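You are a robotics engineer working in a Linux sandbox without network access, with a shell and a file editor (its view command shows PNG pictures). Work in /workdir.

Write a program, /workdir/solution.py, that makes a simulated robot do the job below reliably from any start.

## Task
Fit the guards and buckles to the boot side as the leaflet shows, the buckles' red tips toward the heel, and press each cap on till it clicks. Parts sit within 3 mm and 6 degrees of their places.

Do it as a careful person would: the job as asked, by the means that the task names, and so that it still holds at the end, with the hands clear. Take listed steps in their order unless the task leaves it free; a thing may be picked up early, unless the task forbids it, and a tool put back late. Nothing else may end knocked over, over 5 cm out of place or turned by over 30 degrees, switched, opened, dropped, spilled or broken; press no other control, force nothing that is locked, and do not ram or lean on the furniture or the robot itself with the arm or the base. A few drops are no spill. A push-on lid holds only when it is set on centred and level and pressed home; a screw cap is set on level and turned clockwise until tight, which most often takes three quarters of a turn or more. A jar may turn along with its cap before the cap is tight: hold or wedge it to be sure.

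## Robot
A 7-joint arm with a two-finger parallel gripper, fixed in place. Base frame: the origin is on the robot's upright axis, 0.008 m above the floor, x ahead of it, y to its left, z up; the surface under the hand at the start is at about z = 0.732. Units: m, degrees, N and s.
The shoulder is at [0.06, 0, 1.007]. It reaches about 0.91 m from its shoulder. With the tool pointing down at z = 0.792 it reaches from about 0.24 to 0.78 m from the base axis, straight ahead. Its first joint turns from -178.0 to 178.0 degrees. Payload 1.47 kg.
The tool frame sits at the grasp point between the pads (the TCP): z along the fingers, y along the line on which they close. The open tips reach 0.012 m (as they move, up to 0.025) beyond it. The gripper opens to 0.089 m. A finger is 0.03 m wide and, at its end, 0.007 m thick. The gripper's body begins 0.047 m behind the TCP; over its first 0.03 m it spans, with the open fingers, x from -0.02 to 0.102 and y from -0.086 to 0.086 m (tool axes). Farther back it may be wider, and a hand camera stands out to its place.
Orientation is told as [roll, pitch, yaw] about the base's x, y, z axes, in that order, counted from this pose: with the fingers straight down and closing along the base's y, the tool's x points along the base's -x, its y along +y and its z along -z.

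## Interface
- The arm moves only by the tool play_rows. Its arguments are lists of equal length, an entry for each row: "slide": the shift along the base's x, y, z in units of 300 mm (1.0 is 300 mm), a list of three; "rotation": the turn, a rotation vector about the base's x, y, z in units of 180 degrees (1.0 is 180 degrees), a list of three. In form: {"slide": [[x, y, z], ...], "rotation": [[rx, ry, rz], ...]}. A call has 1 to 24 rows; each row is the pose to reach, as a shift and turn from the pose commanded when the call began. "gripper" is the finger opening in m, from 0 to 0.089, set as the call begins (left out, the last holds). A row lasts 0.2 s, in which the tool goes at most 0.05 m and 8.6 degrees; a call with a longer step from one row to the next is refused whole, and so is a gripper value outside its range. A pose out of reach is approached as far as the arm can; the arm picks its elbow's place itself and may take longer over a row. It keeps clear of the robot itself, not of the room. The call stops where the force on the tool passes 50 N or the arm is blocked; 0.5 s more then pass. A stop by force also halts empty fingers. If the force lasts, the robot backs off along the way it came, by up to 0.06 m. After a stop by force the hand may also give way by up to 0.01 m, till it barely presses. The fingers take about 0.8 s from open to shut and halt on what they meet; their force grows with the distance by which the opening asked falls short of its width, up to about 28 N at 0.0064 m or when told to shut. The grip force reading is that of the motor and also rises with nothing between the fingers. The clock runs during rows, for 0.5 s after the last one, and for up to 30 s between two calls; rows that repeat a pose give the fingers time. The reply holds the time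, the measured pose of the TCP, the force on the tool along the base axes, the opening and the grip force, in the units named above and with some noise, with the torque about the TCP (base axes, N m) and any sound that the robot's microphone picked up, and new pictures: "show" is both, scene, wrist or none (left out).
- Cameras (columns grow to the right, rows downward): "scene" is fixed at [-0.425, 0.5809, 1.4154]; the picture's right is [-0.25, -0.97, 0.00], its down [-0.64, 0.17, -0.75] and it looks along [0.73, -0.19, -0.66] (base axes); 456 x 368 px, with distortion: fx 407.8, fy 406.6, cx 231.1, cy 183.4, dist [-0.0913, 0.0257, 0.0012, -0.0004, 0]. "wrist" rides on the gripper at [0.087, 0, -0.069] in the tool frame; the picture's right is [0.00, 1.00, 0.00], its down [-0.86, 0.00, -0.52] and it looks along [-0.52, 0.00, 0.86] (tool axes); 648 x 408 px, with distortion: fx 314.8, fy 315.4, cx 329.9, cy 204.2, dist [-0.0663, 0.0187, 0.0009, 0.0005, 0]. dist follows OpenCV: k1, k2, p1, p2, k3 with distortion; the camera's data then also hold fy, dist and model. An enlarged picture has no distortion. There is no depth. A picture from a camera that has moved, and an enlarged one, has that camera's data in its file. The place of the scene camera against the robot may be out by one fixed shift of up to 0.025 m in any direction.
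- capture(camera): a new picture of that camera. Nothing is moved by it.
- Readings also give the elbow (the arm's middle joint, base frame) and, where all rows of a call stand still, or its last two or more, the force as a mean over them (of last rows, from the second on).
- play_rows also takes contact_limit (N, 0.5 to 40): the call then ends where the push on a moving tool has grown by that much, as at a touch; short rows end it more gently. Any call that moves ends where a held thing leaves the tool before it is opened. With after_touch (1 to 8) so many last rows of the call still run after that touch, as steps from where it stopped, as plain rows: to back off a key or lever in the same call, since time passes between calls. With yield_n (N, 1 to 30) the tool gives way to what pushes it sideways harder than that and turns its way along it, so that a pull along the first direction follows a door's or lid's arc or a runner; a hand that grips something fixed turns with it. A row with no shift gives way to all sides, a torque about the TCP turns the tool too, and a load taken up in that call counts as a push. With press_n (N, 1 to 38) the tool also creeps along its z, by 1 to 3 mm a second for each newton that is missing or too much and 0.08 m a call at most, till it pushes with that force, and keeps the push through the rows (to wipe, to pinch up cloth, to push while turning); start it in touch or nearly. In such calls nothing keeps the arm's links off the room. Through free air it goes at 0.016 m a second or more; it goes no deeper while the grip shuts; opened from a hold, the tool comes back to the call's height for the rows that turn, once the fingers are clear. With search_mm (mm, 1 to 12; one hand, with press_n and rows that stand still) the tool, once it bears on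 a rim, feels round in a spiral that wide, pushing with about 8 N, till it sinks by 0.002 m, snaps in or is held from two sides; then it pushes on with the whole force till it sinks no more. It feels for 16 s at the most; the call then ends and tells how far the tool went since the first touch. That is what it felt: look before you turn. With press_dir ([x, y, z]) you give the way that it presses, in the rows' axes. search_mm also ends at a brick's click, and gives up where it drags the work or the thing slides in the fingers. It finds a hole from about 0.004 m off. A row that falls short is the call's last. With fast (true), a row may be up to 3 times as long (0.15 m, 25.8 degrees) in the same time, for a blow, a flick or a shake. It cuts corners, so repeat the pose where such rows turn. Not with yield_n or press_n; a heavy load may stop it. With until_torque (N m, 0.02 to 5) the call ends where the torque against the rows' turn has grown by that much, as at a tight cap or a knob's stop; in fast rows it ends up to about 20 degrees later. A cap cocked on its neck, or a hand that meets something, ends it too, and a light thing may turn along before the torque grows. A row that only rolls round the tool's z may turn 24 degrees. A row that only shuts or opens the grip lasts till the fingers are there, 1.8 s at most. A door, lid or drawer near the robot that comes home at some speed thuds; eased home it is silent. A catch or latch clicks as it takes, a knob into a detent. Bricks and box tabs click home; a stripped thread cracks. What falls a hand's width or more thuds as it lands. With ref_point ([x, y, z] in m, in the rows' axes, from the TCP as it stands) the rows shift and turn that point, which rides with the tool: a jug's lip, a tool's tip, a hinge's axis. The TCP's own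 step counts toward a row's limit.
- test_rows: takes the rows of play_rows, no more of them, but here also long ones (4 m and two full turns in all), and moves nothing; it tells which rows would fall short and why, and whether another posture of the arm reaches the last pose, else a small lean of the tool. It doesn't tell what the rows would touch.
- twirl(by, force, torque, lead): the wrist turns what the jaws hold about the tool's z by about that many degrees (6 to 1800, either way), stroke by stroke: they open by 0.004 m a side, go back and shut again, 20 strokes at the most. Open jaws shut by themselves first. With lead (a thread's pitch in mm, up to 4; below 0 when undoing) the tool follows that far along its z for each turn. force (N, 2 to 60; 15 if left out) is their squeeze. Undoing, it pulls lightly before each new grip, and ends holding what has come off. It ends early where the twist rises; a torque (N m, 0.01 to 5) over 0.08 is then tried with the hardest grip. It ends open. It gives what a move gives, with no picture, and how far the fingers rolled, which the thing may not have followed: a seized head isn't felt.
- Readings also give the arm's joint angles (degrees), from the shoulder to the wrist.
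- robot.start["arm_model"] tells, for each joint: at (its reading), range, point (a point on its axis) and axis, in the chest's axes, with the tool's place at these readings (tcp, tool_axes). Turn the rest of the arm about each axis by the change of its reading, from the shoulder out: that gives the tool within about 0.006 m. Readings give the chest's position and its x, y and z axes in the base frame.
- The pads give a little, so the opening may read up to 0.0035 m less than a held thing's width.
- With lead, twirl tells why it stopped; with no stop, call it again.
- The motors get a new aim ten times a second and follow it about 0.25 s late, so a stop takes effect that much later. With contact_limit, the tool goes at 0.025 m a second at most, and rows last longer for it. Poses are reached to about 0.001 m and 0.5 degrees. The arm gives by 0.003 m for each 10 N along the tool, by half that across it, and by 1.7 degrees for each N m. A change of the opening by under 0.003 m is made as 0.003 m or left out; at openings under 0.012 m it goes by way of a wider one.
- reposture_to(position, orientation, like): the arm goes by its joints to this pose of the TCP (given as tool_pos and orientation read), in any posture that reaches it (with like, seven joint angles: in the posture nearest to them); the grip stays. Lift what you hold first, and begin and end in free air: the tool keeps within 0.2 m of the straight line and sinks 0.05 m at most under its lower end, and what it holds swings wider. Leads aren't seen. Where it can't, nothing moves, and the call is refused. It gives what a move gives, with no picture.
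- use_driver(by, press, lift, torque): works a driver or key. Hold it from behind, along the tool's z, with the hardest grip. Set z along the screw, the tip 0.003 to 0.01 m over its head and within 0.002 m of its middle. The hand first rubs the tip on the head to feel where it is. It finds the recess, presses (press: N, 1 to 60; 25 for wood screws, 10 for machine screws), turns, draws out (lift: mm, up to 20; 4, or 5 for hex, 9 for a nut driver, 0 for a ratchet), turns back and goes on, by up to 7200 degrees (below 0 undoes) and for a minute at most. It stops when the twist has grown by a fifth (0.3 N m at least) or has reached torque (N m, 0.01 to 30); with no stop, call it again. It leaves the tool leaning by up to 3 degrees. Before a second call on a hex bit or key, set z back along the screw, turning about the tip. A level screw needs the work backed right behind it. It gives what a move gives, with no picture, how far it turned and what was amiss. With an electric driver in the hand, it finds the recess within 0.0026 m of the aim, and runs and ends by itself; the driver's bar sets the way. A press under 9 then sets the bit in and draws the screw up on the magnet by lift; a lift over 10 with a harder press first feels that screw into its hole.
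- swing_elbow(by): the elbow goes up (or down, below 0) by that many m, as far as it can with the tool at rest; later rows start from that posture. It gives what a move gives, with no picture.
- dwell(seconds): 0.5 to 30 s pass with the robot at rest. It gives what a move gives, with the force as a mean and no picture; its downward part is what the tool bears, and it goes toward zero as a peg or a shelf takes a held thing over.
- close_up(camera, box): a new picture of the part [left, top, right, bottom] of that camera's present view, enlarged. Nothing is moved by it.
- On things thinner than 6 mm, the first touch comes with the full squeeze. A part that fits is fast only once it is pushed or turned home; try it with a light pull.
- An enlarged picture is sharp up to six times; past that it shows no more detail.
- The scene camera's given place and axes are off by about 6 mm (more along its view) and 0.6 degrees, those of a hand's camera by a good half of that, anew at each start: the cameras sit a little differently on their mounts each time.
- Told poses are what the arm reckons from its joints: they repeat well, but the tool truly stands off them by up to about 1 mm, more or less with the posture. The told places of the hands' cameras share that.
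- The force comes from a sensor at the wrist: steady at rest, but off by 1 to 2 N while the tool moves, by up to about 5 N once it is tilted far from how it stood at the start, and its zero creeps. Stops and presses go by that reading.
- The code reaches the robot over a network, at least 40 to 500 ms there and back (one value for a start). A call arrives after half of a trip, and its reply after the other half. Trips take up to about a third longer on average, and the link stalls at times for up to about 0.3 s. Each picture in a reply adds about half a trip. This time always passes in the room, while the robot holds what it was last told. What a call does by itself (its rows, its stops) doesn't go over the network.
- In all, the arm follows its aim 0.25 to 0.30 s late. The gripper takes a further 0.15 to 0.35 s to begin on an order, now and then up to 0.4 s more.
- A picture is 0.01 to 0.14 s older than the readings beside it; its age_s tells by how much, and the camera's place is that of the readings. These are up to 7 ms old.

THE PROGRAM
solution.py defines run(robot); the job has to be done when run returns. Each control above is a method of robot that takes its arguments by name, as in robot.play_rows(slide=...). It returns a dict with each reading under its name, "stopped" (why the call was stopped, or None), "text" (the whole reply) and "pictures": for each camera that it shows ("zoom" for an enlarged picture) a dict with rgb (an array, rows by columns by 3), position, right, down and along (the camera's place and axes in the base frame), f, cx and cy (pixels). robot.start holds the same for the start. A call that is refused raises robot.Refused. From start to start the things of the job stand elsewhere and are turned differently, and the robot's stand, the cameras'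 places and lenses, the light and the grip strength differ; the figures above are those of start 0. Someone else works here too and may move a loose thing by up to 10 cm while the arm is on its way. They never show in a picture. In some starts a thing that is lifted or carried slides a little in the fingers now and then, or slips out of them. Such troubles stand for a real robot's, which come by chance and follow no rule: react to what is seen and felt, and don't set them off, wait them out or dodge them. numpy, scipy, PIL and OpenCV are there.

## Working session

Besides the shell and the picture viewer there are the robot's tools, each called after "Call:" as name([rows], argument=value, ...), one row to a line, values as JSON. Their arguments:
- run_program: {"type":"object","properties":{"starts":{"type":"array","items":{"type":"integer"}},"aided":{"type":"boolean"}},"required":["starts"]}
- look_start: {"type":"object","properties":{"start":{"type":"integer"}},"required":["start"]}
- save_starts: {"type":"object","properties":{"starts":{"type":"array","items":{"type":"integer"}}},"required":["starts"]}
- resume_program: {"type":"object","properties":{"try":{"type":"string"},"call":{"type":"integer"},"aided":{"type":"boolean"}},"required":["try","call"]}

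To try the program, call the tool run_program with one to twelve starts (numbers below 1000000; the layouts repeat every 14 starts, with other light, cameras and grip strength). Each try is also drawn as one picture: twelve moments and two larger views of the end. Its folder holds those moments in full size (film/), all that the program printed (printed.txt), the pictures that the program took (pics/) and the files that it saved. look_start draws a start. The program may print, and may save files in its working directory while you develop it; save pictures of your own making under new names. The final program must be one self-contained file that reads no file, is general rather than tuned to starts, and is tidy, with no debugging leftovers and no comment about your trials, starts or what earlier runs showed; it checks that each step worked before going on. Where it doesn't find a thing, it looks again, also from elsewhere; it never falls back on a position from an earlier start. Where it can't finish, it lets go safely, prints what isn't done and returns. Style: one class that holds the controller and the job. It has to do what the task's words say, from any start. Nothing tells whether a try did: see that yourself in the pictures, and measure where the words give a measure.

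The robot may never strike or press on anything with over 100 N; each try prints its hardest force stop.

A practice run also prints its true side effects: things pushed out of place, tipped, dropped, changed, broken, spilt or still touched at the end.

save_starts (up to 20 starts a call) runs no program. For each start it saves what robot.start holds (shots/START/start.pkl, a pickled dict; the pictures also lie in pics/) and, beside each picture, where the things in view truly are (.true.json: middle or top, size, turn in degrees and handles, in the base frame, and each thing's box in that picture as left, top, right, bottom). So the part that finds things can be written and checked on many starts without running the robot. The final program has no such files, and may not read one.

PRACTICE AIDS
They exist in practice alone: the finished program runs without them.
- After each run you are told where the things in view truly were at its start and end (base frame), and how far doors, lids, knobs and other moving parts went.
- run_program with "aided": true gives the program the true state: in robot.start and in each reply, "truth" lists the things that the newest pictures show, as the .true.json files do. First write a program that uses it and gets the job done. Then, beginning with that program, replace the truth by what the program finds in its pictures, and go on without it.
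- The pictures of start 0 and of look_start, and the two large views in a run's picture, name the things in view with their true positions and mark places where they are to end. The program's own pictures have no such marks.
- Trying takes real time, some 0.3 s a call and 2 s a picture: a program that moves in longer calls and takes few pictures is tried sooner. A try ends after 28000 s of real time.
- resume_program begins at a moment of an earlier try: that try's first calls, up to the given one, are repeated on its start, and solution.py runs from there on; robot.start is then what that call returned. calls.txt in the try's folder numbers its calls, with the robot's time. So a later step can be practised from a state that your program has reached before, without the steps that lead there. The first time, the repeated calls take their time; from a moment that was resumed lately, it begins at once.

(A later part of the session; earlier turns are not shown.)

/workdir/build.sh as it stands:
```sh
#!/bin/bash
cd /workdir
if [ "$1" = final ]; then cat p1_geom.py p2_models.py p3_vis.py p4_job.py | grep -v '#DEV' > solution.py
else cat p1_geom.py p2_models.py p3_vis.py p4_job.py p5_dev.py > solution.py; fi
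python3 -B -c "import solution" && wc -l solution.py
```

```bash
cd /workdir && cat p1_geom.py p2_models.py p3_vis.py p5_dev.py
```

```text
"""Fit the guards, buckles and caps to the boot side, in the leaflet's order.

Things are found by fitting edge models to the hand camera's pictures.
Poses are 4x4 matrices in metres; the shapes of things are given in millimetres.
"""
from contextlib import suppress
from itertools import product
from types import SimpleNamespace

import cv2
import numpy as np
from scipy.spatial.transform import Rotation

MM = 0.001
UP = np.array([0.0, 0.0, 1.0])
inv, norm = np.linalg.inv, np.linalg.norm


# ---------------------------------------------------------------- poses

def pose(place=(0, 0, 0), yaw=0.0, pitch=0.0, roll=0.0):
    matrix = np.eye(4)
    matrix[:3, :3] = Rotation.from_euler("xyz", [roll, pitch, yaw], degrees=True).as_matrix()
    matrix[:3, 3] = place
    return matrix


def nudge(change):
    """The pose for a shift (mm) and a rotation vector (degrees), six numbers in all."""
    matrix = np.eye(4)
    matrix[:3, :3] = cv2.Rodrigues(np.radians(np.asarray(change[3:6], float)))[0]
    matrix[:3, 3] = np.multiply(change[:3], MM)
    return matrix


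def at(x=0.0, y=0.0, z=0.0, **turn):
    """A pose whose place is given in millimetres."""
    return pose(np.multiply([x, y, z], MM), **turn)


def raised(frame, millimetres):
    return at(z=millimetres) @ frame


def apply(frame, points):
    return np.asarray(points, float) @ frame[:3, :3].T + frame[:3, 3]


def unit(vectors):
    return vectors / (norm(vectors, axis=-1, keepdims=True) + 1e-12)


def grid(ticks):
    return np.stack(np.meshgrid(*ticks), -1).reshape(-1, len(ticks))


def wrap(angle):
    return (angle + 180) % 360 - 180


def heading(frame):
    return np.degrees(np.arctan2(frame[1, 0] - frame[0, 1], frame[0, 0] + frame[1, 1]))


def lean(frame):
    return np.degrees(np.arccos(np.clip(frame[2, 2], -1, 1)))


def upright(frame):
    return pose(frame[:3, 3], heading(frame))


def on_level(camera, rays, height):
    """Where sight lines, given in the camera's frame, come down to this height."""
    rays = rays @ camera[:3, :3].T
    return camera[:3, 3] + rays * (height - camera[2, 3]) / np.minimum(rays[..., 2:], -1e-3)


# ---------------------------------------------------------------- edge models
# An edge sample is a row: point, tangent, outward normal, rounding, side, shade.
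# side: NEAR edges show only where they face the camera, FAR ones only where they don't.
# shade: +1 if the picture gets lighter along the normal, -1 if darker, 0 if either.

NEAR, FAR = 1, -1


def samples(points, tangents, rounding=0.0, side=0, shade=0):
    tangents = np.broadcast_to(unit(tangents), points.shape)
    extra = np.tile([rounding * MM, side, shade], (len(points), 1))
    return np.hstack([points * MM, tangents, np.cross(tangents, UP), extra])


def line(start, end, z, gap=1.5, trim=0.5, **style):
    start, end = np.array([*start, z], float), np.array([*end, z], float)
    length = norm(end - start)
    along = np.linspace(trim, length - trim, max(2, round((length - 2 * trim) / gap)))
    return samples(start + np.outer(along / length, end - start), end - start, **style)


def outline(corners, z, **style):
    """The sides of a polygon whose corners run anticlockwise."""
    return np.vstack([line(a, b, z, **style) for a, b in zip(corners, np.roll(corners, -1, 0))])


def circle(radius, z, centre=(0, 0), count=48, **style):
    angles = (np.arange(count) + 0.5) * 2 * np.pi / count
    spokes = np.column_stack([np.cos(angles), np.sin(angles), np.zeros(count)])
    return samples([*centre, z] + radius * spokes, np.cross(UP, spokes), **style)


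def rectangle(x0, x1, half_width):
    return [(x0, -half_width), (x1, -half_width), (x1, half_width), (x0, half_width)]


def flange(x, y, cut, hole):
    """A 3 mm plate, reaching x and y each way, with cut corners and a hole near each end."""
    half = [(x - cut, -y), (x, cut - y), (x, y - cut), (x - cut, y)]
    corners = np.vstack([half, np.negative(half)])
    return np.vstack([outline(corners, 3, trim=1.3), outline(corners, 0, gap=4, trim=1.3, side=NEAR),
                      *(circle(2.55, 3, (end, 0), count=24) for end in (-hole, hole))])


def ribs(places, half_width, foot, top):
    return np.vstack([outline(rectangle(x - 1.14, x + 1.14, half_width), z, trim=1, side=NEAR, shade=shade)
                      for x in places for z, shade in ((top, -1), (foot, 1))])


def block(x0, x1, half_width, top, rounding):
    """The skyline of a block with rounded edges."""
    core = rectangle(x0 + rounding, x1 - rounding, half_width - rounding)
    return outline(core, top - rounding, rounding=rounding, side=FAR)

# ---------------------------------------------------------------- the things
# The board's frame: the foot of the ankle post, x toward the toe, y up the shaft.

def shape(name, edges, size, tint=None, spot=0, contrast=0.0, period=0, grips=(), hides=(),
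          snaps=False):
    """A kind of thing.

    size: half its length, half its width, its height. period: the turn that repeats it (0: round).
    tint, spot, contrast: colour weights, width and least contrast of the patch that gives it away.
    grips: its width in the jaws, crosswise and lengthwise. hides: boxes that hide its own edges.
    """
    x, y, z = size
    return SimpleNamespace(name=name, edges=np.vstack(edges), size=size, box=((-x, -y, 0), (x, y, z)),
                           tint=tint, spot=spot, contrast=contrast, period=period, grips=grips,
                           hides=hides, snaps=snaps)


def cap_edges(radius):
    return [circle(radius - 0.46, 7.46, side=FAR, rounding=0.46),
            *(circle(radius, z, side=NEAR) for z in (0, 4.25, 7.53))]


def leaflet_edges():
    """The sheet's border, its lowest row of panels and the two dark pictures in them."""
    flat = np.vstack([outline([(-207, 4), (204, 4), (204, 95), (-207, 95)], 0, gap=14, trim=4),
                      outline([(64, 12), (134, 12), (134, 81), (64, 81)], 0, gap=7, trim=4),
                      outline([(-151, 23), (-70, 12), (-54, 76), (-137, 88)], 0, gap=7, trim=4)])
    return [np.hstack([*(apply(LEAFLET_LEAN, flat[:, k:k + 3]) for k in (0, 3, 6)), flat[:, 9:]])]


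TABLE, WOOD, TRAY_FLOOR = -18, -3, -14
WOOD_BOX = ((-107, -109, TABLE), (219, 218, WOOD))
BOOT_CORNERS = [(-83, -89), (192, -89), (199, -57), (167, -30), (97, -2), (59, 38),
                (52, 98), (67, 190), (-78, 198), (-75, 128), (-61, 38), (-87, -32)]
TRAY_RIM = [box for s in (-1, 1) for box in (((91 * s, -72, 0), (97 * s, 72, 8.5)),
                                             ((-97, 66 * s, 0), (97, 72 * s, 8.5)))]
LEAFLET_LEAN = pose(roll=60.5)
LEAFLET_BOX = ((-218, -10, -150), (218, 305, 8))
RED, GOLD, DARK = (1, -2, 1), (0, 1, -1), (-1, 0, 0)

BOOT = shape("boot side",
             [outline(BOOT_CORNERS, z, gap=4, trim=13, side=side, shade=1)
              for z, side in ((-0.8, FAR), (-2.7, NEAR))],
             (199, 198, 0), DARK, 140, 0.3, period=360)
LEAFLET = shape("leaflet", leaflet_edges(), (210, 146, 258))
TRAY = shape("tray",
             [outline(rectangle(-97, 97, 72), z, gap=4, trim=12, side=side)
              for z, side in ((8.5, FAR), (0, NEAR))],
             (97, 72, 8.5), (-0.6, 1, -0.4), 150, 0.1, period=180)
SLIDER = shape("white toe slider",
               [flange(46.05, 12.05, 6.05, 37), block(-24.9, 24.9, 10.9, 13.1, 2.1),
                ribs(range(-20, 21, 8), 8, 13.35, 14.3)],
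               (46, 12, 14.3), (0.3, 0.3, 0.4), 26, 0.03, period=180, grips=(22, 50),
               hides=[((-24.4, -10.4, 0), (24.4, 10.4, 12))])
GUARD = shape("blue heel guard",
              [flange(36.05, 15.05, 6.05, 27), block(-14.8, 14.8, 13.95, 13.35, 2.85),
               ribs((-10, 0, 10), 11, 13.4, 14.4)],
              (36, 15, 14.4), (-1, 0, 1), 32, 0.25, period=180, grips=(28, 30),
              hides=[((-14.3, -13.4, 0), (14.3, 13.4, 12))])
BUCKLE = shape("buckle",
               [flange(37, 10.5, 4, 28), block(-8, 16, 10.2, 13.9, 1.5), block(-16.9, -8, 10.4, 14.2, 1.5),
                *(outline(rectangle(x - 1.09, x + 1.09, 7.1), 14.76, trim=0.4, shade=1) for x in (-3, 2, 7))],
               (37, 10.5, 14.8), RED, 12, 0.25, period=360, grips=(20.5, 33),
               hides=[((-16.5, -9.5, 0), (16, 9.5, 13))])
PAD = shape("yellow ankle pad",
            [circle(25.4, 8, count=90), circle(26, 0.6, count=90, side=NEAR),
             circle(2.53, 7.5, count=24, shade=1)],
            (26, 26, 8), GOLD, 52, 0.2, grips=(52,))
DISC = shape("grey ankle disc",
             [circle(27.95, 6.54, count=90), circle(27.95, 0, count=90, side=NEAR),
              circle(2.54, 10.07, count=24, shade=1)],
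             (28, 28, 10), DARK, 5, 0.1, grips=(56,))
CAP = shape("brass cap", cap_edges(6.5), (6.5, 6.5, 10), GOLD, 13, 0.2, grips=(13,), snaps=True)
RED_CAP = shape("red cap", cap_edges(10), (10, 10, 10), RED, 20, 0.25, grips=(20,), snaps=True)


def leaflet_steps():
    """The seats in the leaflet's order: what goes where, over how high a post, and on what."""
    def seat(kind, x, y, z=0.0, post=8.5, base=None):
        return SimpleNamespace(kind=kind, frame=at(x, y, z), post=post, base=base, done=False)

    def with_caps(parts):
        seats = [seat(kind, x, y) for kind, x, y, _ in parts]
        return seats + [seat(CAP, x + end, y, 4, base=base)
                        for base, (_, x, y, hole) in zip(seats, parts) for end in (-hole, hole)]

    pad = seat(PAD, 0, 0, post=23.1)
    disc = seat(DISC, 0, 0, 8, 23.1, pad)
    return (with_caps([(SLIDER, 132, -65, 37), (GUARD, -35, -64, 27)])
            + with_caps([(BUCKLE, -6, y, 28) for y in (165, 117, 69)])
            + [pad, disc, seat(RED_CAP, 0, 0, 18.5, 23.1, disc)])


# ---------------------------------------------------------------- vision
# Poses in this part are in the camera's frame. A solid is a pair: pose, box (two corners, mm).

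def lens_of(picture):
    return np.array([[picture["f"], 0, picture["cx"]],
                     [0, picture.get("fy", picture["f"]), picture["cy"]], [0, 0, 1]])


def make_view(picture):
    """An undistorted picture with its camera's data."""
    left, _, right = np.linalg.svd(np.array([picture[k] for k in ("right", "down", "along")]).T)
    told = pose(picture["position"])
    told[:3, :3] = left @ right
    lens = lens_of(picture)
    rgb = cv2.GaussianBlur(np.asarray(picture["rgb"], np.float32), (0, 0), 0.6)
    if "dist" in picture:
        rgb = cv2.undistort(rgb, lens, np.array(picture["dist"], float))
    return SimpleNamespace(rgb=rgb, told=told, lens=lens, size=np.array(rgb.shape[1::-1]), blinds=[])


def project(view, points):
    scaled = points @ view.lens.T
    return scaled[..., :2] / np.maximum(scaled[..., 2:], 1e-4)


def sight_lines(view, pixels):
    return np.insert(np.asarray(pixels, float), 2, 1, axis=-1) @ inv(view.lens).T


def colours(image, pixels, border=cv2.BORDER_REPLICATE):
    return cv2.remap(image, pixels.astype(np.float32), None, cv2.INTER_LINEAR, borderMode=border)


def in_sight(view, points, blinds=()):
    """Which points lie in the picture with no solid in front of them."""
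    pixels = project(view, points)
    seen = ((pixels > 3) & (pixels < view.size - 4)).all(-1)
    for frame, box in [*view.blinds, *blinds]:
        eye = inv(frame)[:3, 3]
        rays = points @ frame[:3, :3] + 1e-12
        first, second = ((np.array(corner) * MM - eye) / rays for corner in box)
        enter, leave = np.minimum(first, second).max(-1), np.maximum(first, second).min(-1)
        seen &= (enter > leave) | (enter > 0.998) | (leave < 0)
    return seen


def visible_edges(view, model, frame):
    """The edge samples that show when the model has this pose, and their normals in the picture."""
    edges = model.edges.copy()
    to_eye = unit(inv(frame)[:3, 3] - edges[:, :3])
    facing = (to_eye * edges[:, 6:9]).sum(1)
    across = unit(np.cross(edges[:, 3:6], to_eye))
    across *= np.sign((across * edges[:, 6:9]).sum(1, keepdims=True))
    edges[:, :3] += across * edges[:, 9:10]
    edges[:, 6:9] = across
    edges = edges[facing * edges[:, 10] >= 0]
    edges = edges[in_sight(view, apply(frame, edges[:, :3]), [(frame, box) for box in model.hides])]
    pixels, ahead, outside = (project(view, apply(frame, edges[:, :3] + 1e-5 * step))
                              for step in (0, edges[:, 3:6], edges[:, 6:9]))
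    normals = unit(ahead - pixels)[:, ::-1] * [1, -1]
    return edges, normals * np.sign((normals * (outside - pixels)).sum(1, keepdims=True))


def match_edges(view, model, frame, reach):
    """For each visible sample, the likeliest edge in the picture within reach (mm) across it."""
    edges, normals = visible_edges(view, model, frame)
    if not len(edges):
        return None
    points = apply(frame, edges[:, :3])
    pixels = project(view, points)
    span = max(2.0, reach * MM * view.lens[0, 0] / np.median(points[:, 2]))
    step = max(0.5, span / 12)
    offsets = np.arange(-round(span / step) - 2, round(span / step) + 3) * step
    image = cv2.GaussianBlur(view.rgb, (0, 0), 0.6 * step) if step > 1 else view.rgb
    probes = pixels[:, None] + offsets[:, None] * normals[:, None]
    tangents = normals[:, None, ::-1] * [1, -1]
    profile = sum(colours(image, probes + k * tangents) for k in (-1.5, 0, 1.5)) / 3
    slope = profile[:, 2:] - profile[:, :-2]
    shade = edges[:, 11:12]
    strength = np.where(shade == 0, norm(slope, axis=2), 1.7 * shade * slope.mean(2))
    before, here, after = strength[:, :-2], strength[:, 1:-1], strength[:, 2:]
    peaks = np.where((here >= before) & (here > after) & (here > 2.5), here, 0)
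    best = (np.sqrt(peaks) * np.exp(-(offsets[2:-2] / span) ** 2)).argmax(1)
    before, here, after, peak = (a[np.arange(len(best)), best] for a in (before, here, after, peaks))
    fraction = 0.5 * (before - after) / np.minimum(before - 2 * here + after, -1e-6)
    shift = offsets[best + 2] + step * np.clip(fraction, -0.5, 0.5)
    return SimpleNamespace(view=view, points=edges[:, :3], normals=normals, span=span,
                           found=pixels + shift[:, None] * normals, weight=peak / (peak + 8))


def fit(views, model, placed, spread, reaches):
    """Fit numbers, spread about zero, so that placed(numbers, view) lays the model on its edges.

    Returns the numbers and the share of the visible samples that lie on an edge.
    """
    def errors(scaled):
        return np.concatenate([
            ((project(m.view, apply(placed(scaled * spread, m.view), m.points)) - m.found)
             * m.normals).sum(1) / (0.2 * m.span) for m in matches])

    scaled, prior = np.zeros(len(spread)), np.eye(len(spread))
    for reach in reaches:
        matches = [match_edges(view, model, placed(scaled * spread, view), reach) for view in views]
        matches = [m for m in matches if m]
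        if sum(len(m.points) for m in matches) < 12:
            return scaled * spread, 0.0
        trust = np.concatenate([m.weight for m in matches])
        error = errors(scaled)
        slopes = np.column_stack([(errors(scaled + 1e-3 * d) - error) / 1e-3 for d in prior])
        for softness in (3, 2, 1, 1, 1):
            weighted = slopes.T * trust / (1 + (error / softness) ** 2)
            scaled = scaled - np.linalg.solve(weighted @ slopes + prior, weighted @ error + scaled)
            error = errors(scaled)
    return scaled * spread, np.mean((np.abs(error) < 2) & (trust > 0))


def refine(view, model, frame, spread, reaches):
    """Settle a model's pose, which is good to about spread (mm and degrees, in its own axes)."""
    change, share = fit([view], model, lambda x, _: frame @ nudge(x), spread, reaches)
    return frame @ nudge(change), share


def all_turns(model, step):
    return [pose(yaw=yaw) for yaw in range(0, max(model.period, 1), step)]


def sweep(view, model, frame, turns, spans, cell):
    """Try the model at these turns, and shifted by up to spans in steps of cell (mm).

    Returns the pose at which the picture's edges run most like the model's, and that likeness.
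    """
    scale = min(1.0, frame[2, 3] / (cell * MM * view.lens[0, 0]))
    small = cv2.resize(view.rgb, None, fx=scale, fy=scale, interpolation=cv2.INTER_AREA)
    gx, gy = (cv2.Sobel(small, cv2.CV_32F, *order) / 8 for order in ((1, 0), (0, 1)))
    xx, yy, xy = (cv2.GaussianBlur(np.einsum("ijk,ijk->ij", a, b), (0, 0), 0.6)
                  for a, b in ((gx, gx), (gy, gy), (gx, gy)))
    field = np.dstack([xx - yy, 2 * xy]) / (xx + yy + 20)[..., None]
    lens = np.array([[scale, 0, (scale - 1) / 2], [0, scale, (scale - 1) / 2], [0, 0, 1]]) @ view.lens
    shifts = grid([np.arange(-(span // cell), span // cell + 1) * cell * MM for span in spans])
    moves = np.float32(lens @ frame[:3, :3] @ shifts.T)
    stray = 0.05 * norm(shifts / MM, axis=1) / max(*spans, 1)
    best, best_score = frame, 0.0
    for turn in turns:
        edges, normals = visible_edges(view, model, frame @ turn)
        if len(edges) < 0.2 * len(model.edges):
            continue
        u, v, w = moves[..., None] + np.float32(lens @ apply(frame @ turn, edges[:, :3]).T)[:, None]
        found = cv2.remap(field, u / w, v / w, cv2.INTER_LINEAR).reshape(len(shifts), -1)
        x, y = np.float32(normals.T)
        scores = found @ np.column_stack([x * x - y * y, 2 * x * y]).ravel() / len(edges) - stray
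        if scores.max() > best_score:
            best, best_score = frame @ pose(shifts[scores.argmax()]) @ turn, scores.max()
    return best, best_score


def locate(view, model, frame, turns, spans, spread):
    """Sweep and refine at each turn in order, till one fits well; the best pose and how well it fits."""
    cell = 0.7 if model.size[0] > 12 else 0.25
    best, best_merit = frame, 0.0
    for turn in turns:
        found, _ = sweep(view, model, frame, [turn], spans, cell)
        found, share = refine(view, model, found, spread, np.multiply(cell, (2.4, 1.6, 1, 0.7, 0.5)))
        merit = share * sweep(view, model, found, [np.eye(4)], (0, 0, 0), 0.6 * cell)[1]
        if merit > 1.1 * best_merit:
            best, best_merit = found, merit
        if merit > 0.5:
            break
    return best, best_merit


def blobs(view, model, depth):
    """Sight lines to the spots that stand out in the model's tint and size, the plainest first."""
    size = model.spot * MM * view.lens[0, 0] / depth
    tint = cv2.GaussianBlur(np.log(view.rgb + 12) @ np.float32(model.tint), (0, 0), 1)
    tint = cv2.morphologyEx(tint, cv2.MORPH_TOPHAT, np.ones((2 * round(0.8 * size) + 5,) * 2))
    tint = cv2.GaussianBlur(tint, (0, 0), size / 4)
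    peaks = tint == cv2.dilate(tint, np.ones((2 * round(0.6 * size) + 5,) * 2))
    rows, columns = np.nonzero(peaks & (tint > model.contrast))
    return sight_lines(view, np.column_stack([columns, rows])[np.argsort(-tint[rows, columns])])




import time as _time
np.set_printoptions(precision=2, suppress=True, linewidth=200)
TILES = []
def trace(job, tag, view, kind, found, prior, share, score):
    W = view.camera @ found
    D = inv(prior) @ W
    Bd = inv(job.board) @ W if job.board is not None else W
    edges = visible_edges(view, kind, found)[0]
    if tag == "sight" and score < 0.25: return
    print(f"  [{len(TILES)}] {tag} {kind.name}: at", (Bd[:3, 3] / MM).round(1), round(heading(Bd), 1), "d", (D[:3, 3] / MM).round(1),
          Rotation.from_matrix(D[:3, :3]).as_rotvec(degrees=True).round(1), f"share {share:.2f} score {score:.2f} n {len(edges)}")
    if tag == "sight": return
    im = np.clip(view.rgb[:408, :648, ::-1], 0, 255).astype(np.uint8)
    im = cv2.resize(im, None, fx=.5, fy=.5, interpolation=cv2.INTER_AREA)
    for p in project(view, apply(found, edges[:, :3])):
        cv2.circle(im, tuple(int(round((a - .5) * 8)) for a in p), 8, (255, 0, 255), -1, cv2.LINE_AA, 4)
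    T = np.zeros((204, 324, 3), np.uint8); T[:im.shape[0], :im.shape[1]] = im
    cv2.putText(T, f"{len(TILES)} {tag} {kind.name} {score:.2f}", (2, 12), 0, .42, (0, 255, 255), 1)
    TILES.append(T)
def save_tiles():
    for k in range(0, len(TILES), 30):
        t = TILES[k:k + 30]; t = t + [t[0] * 0] * (-len(t) % 5)
        cv2.imwrite(f"tiles{k // 30}.jpg", np.vstack([np.hstack(t[i:i + 5]) for i in range(0, len(t), 5)]))
import builtins
def print(*a):
    with open("log.txt", "a") as f: builtins.print(*a, file=f)
```

```bash
cd /workdir && ./build.sh
```

```text
970 solution.py
```

Call:
run_program(starts=[7,3])

```text
start 7: the program ran to its end; ended at 609 s after 433 calls; force stops 0; side effects: none; picture: runs/015_start7/film.png
truly, at the start (base frame, m): blue heel guard middle [0.123, 0.552, 0.751], turned 168.0 degrees; white toe slider middle [0.18, 0.442, 0.751], turned 117.0 degrees; lever buckle middle [0.289, 0.612, 0.752], turned -98.0 degrees; lever buckle middle [0.205, 0.688, 0.752], turned -59.0 degrees; lever buckle middle [0.318, 0.497, 0.752], turned -83.0 degrees; yellow ankle pad middle [0.689, 0.284, 0.748], turned -35.0 degrees; grey ankle disc middle [0.874, 0.239, 0.749], turned -79.0 degrees; brass rivet cap middle [0.569, 0.067, 0.754], turned -63.0 degrees; brass rivet cap middle [0.588, 0.029, 0.754], turned -63.0 degrees; brass rivet cap middle [0.607, -0.01, 0.754], turned -63.0 degrees; brass rivet cap middle [0.646, 0.009, 0.754], turned -63.0 degrees; red ankle cap middle [0.665, 0.067, 0.754], turned -63.0 degrees
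truly, at the end (base frame, m): blue heel guard middle [0.328, 0.331, 0.769], turned 134.0 degrees; white toe slider middle [0.442, 0.21, 0.769], turned 134.0 degrees; lever buckle middle [0.479, 0.436, 0.77], turned -46.0 degrees; lever buckle middle [0.444, 0.402, 0.77], turned -46.0 degrees; lever buckle middle [0.514, 0.468, 0.77], turned -47.0 degrees; yellow ankle pad middle [0.69, 0.284, 0.748], turned -35.0 degrees; grey ankle disc middle [0.874, 0.239, 0.749], turned -79.0 degrees; red ankle cap middle [0.665, 0.067, 0.754], turned -63.0 degrees; green rivet tray middle [0.617, 0.067, 0.749], turned -63.0 degrees; leaflet middle [0.727, 0.479, 0.877], turned -45.0 degrees; black cone dish middle [0.907, -0.114, 0.753], turned -46.0 degrees; black cone dish middle [0.828, -0.19, 0.753], turned -46.0 degrees

start 3: the program ran to its end; ended at 736 s after 491 calls; force stops 0; side effects: none; picture: runs/015_start3/film.png
truly, at the start (base frame, m): blue heel guard middle [0.473, 0.35, 0.752], turned 176.0 degrees; white toe slider middle [0.563, 0.525, 0.752], turned -48.0 degrees; lever buckle middle [0.343, 0.215, 0.753], turned 94.0 degrees; lever buckle middle [0.318, 0.412, 0.753], turned 130.0 degrees; lever buckle middle [0.438, 0.49, 0.753], turned -66.0 degrees; yellow ankle pad middle [0.725, -0.193, 0.749], turned 17.0 degrees; grey ankle disc middle [0.851, -0.26, 0.75], turned 3.0 degrees; brass rivet cap middle [0.553, -0.197, 0.754], turned -84.0 degrees; brass rivet cap middle [0.557, -0.239, 0.754], turned -84.0 degrees; brass rivet cap middle [0.561, -0.282, 0.754], turned -84.0 degrees; brass rivet cap middle [0.565, -0.325, 0.754], turned -84.0 degrees; brass rivet cap middle [0.596, -0.192, 0.754], turned -84.0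 degrees; brass rivet cap middle [0.6, -0.235, 0.754], turned -84.0 degrees; brass rivet cap middle [0.604, -0.278, 0.754], turned -84.0 degrees; brass rivet cap middle [0.608, -0.321, 0.754], turned -84.0 degrees; brass rivet cap middle [0.638, -0.188, 0.754], turned -84.0 degrees
truly, at the end (base frame, m): blue heel guard middle [0.423, 0.143, 0.77], turned 104.0 degrees; white toe slider middle [0.464, -0.019, 0.77], turned -76.0 degrees; lever buckle middle [0.653, 0.173, 0.771], turned -75.0 degrees; lever buckle middle [0.606, 0.161, 0.771], turned -75.0 degrees; lever buckle middle [0.559, 0.149, 0.771], turned -76.0 degrees; yellow ankle pad middle [0.726, -0.194, 0.749], turned 18.0 degrees; grey ankle disc middle [0.851, -0.26, 0.75], turned 3.0 degrees; brass rivet cap middle [0.43, 0.117, 0.772], turned 171.0 degrees; brass rivet cap middle [0.473, -0.054, 0.772], turned -112.0 degrees; brass rivet cap middle [0.613, 0.134, 0.772], turned 111.0 degrees; brass rivet cap middle [0.659, 0.146, 0.772], turned -9.0 degrees; red ankle cap middle [0.647, -0.274, 0.754], turned -84.0 degrees; green rivet tray middle [0.602, -0.257, 0.75], turned -84.0 degrees; leaflet middle [0.86, 0.057, 0.878], turned -84.0 degrees; black cone dish middle [0.712, -0.528, 0.754], turned -76.0 degrees; black cone dish middle [0.819, -0.5, 0.754], turned -76.0 degrees
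```

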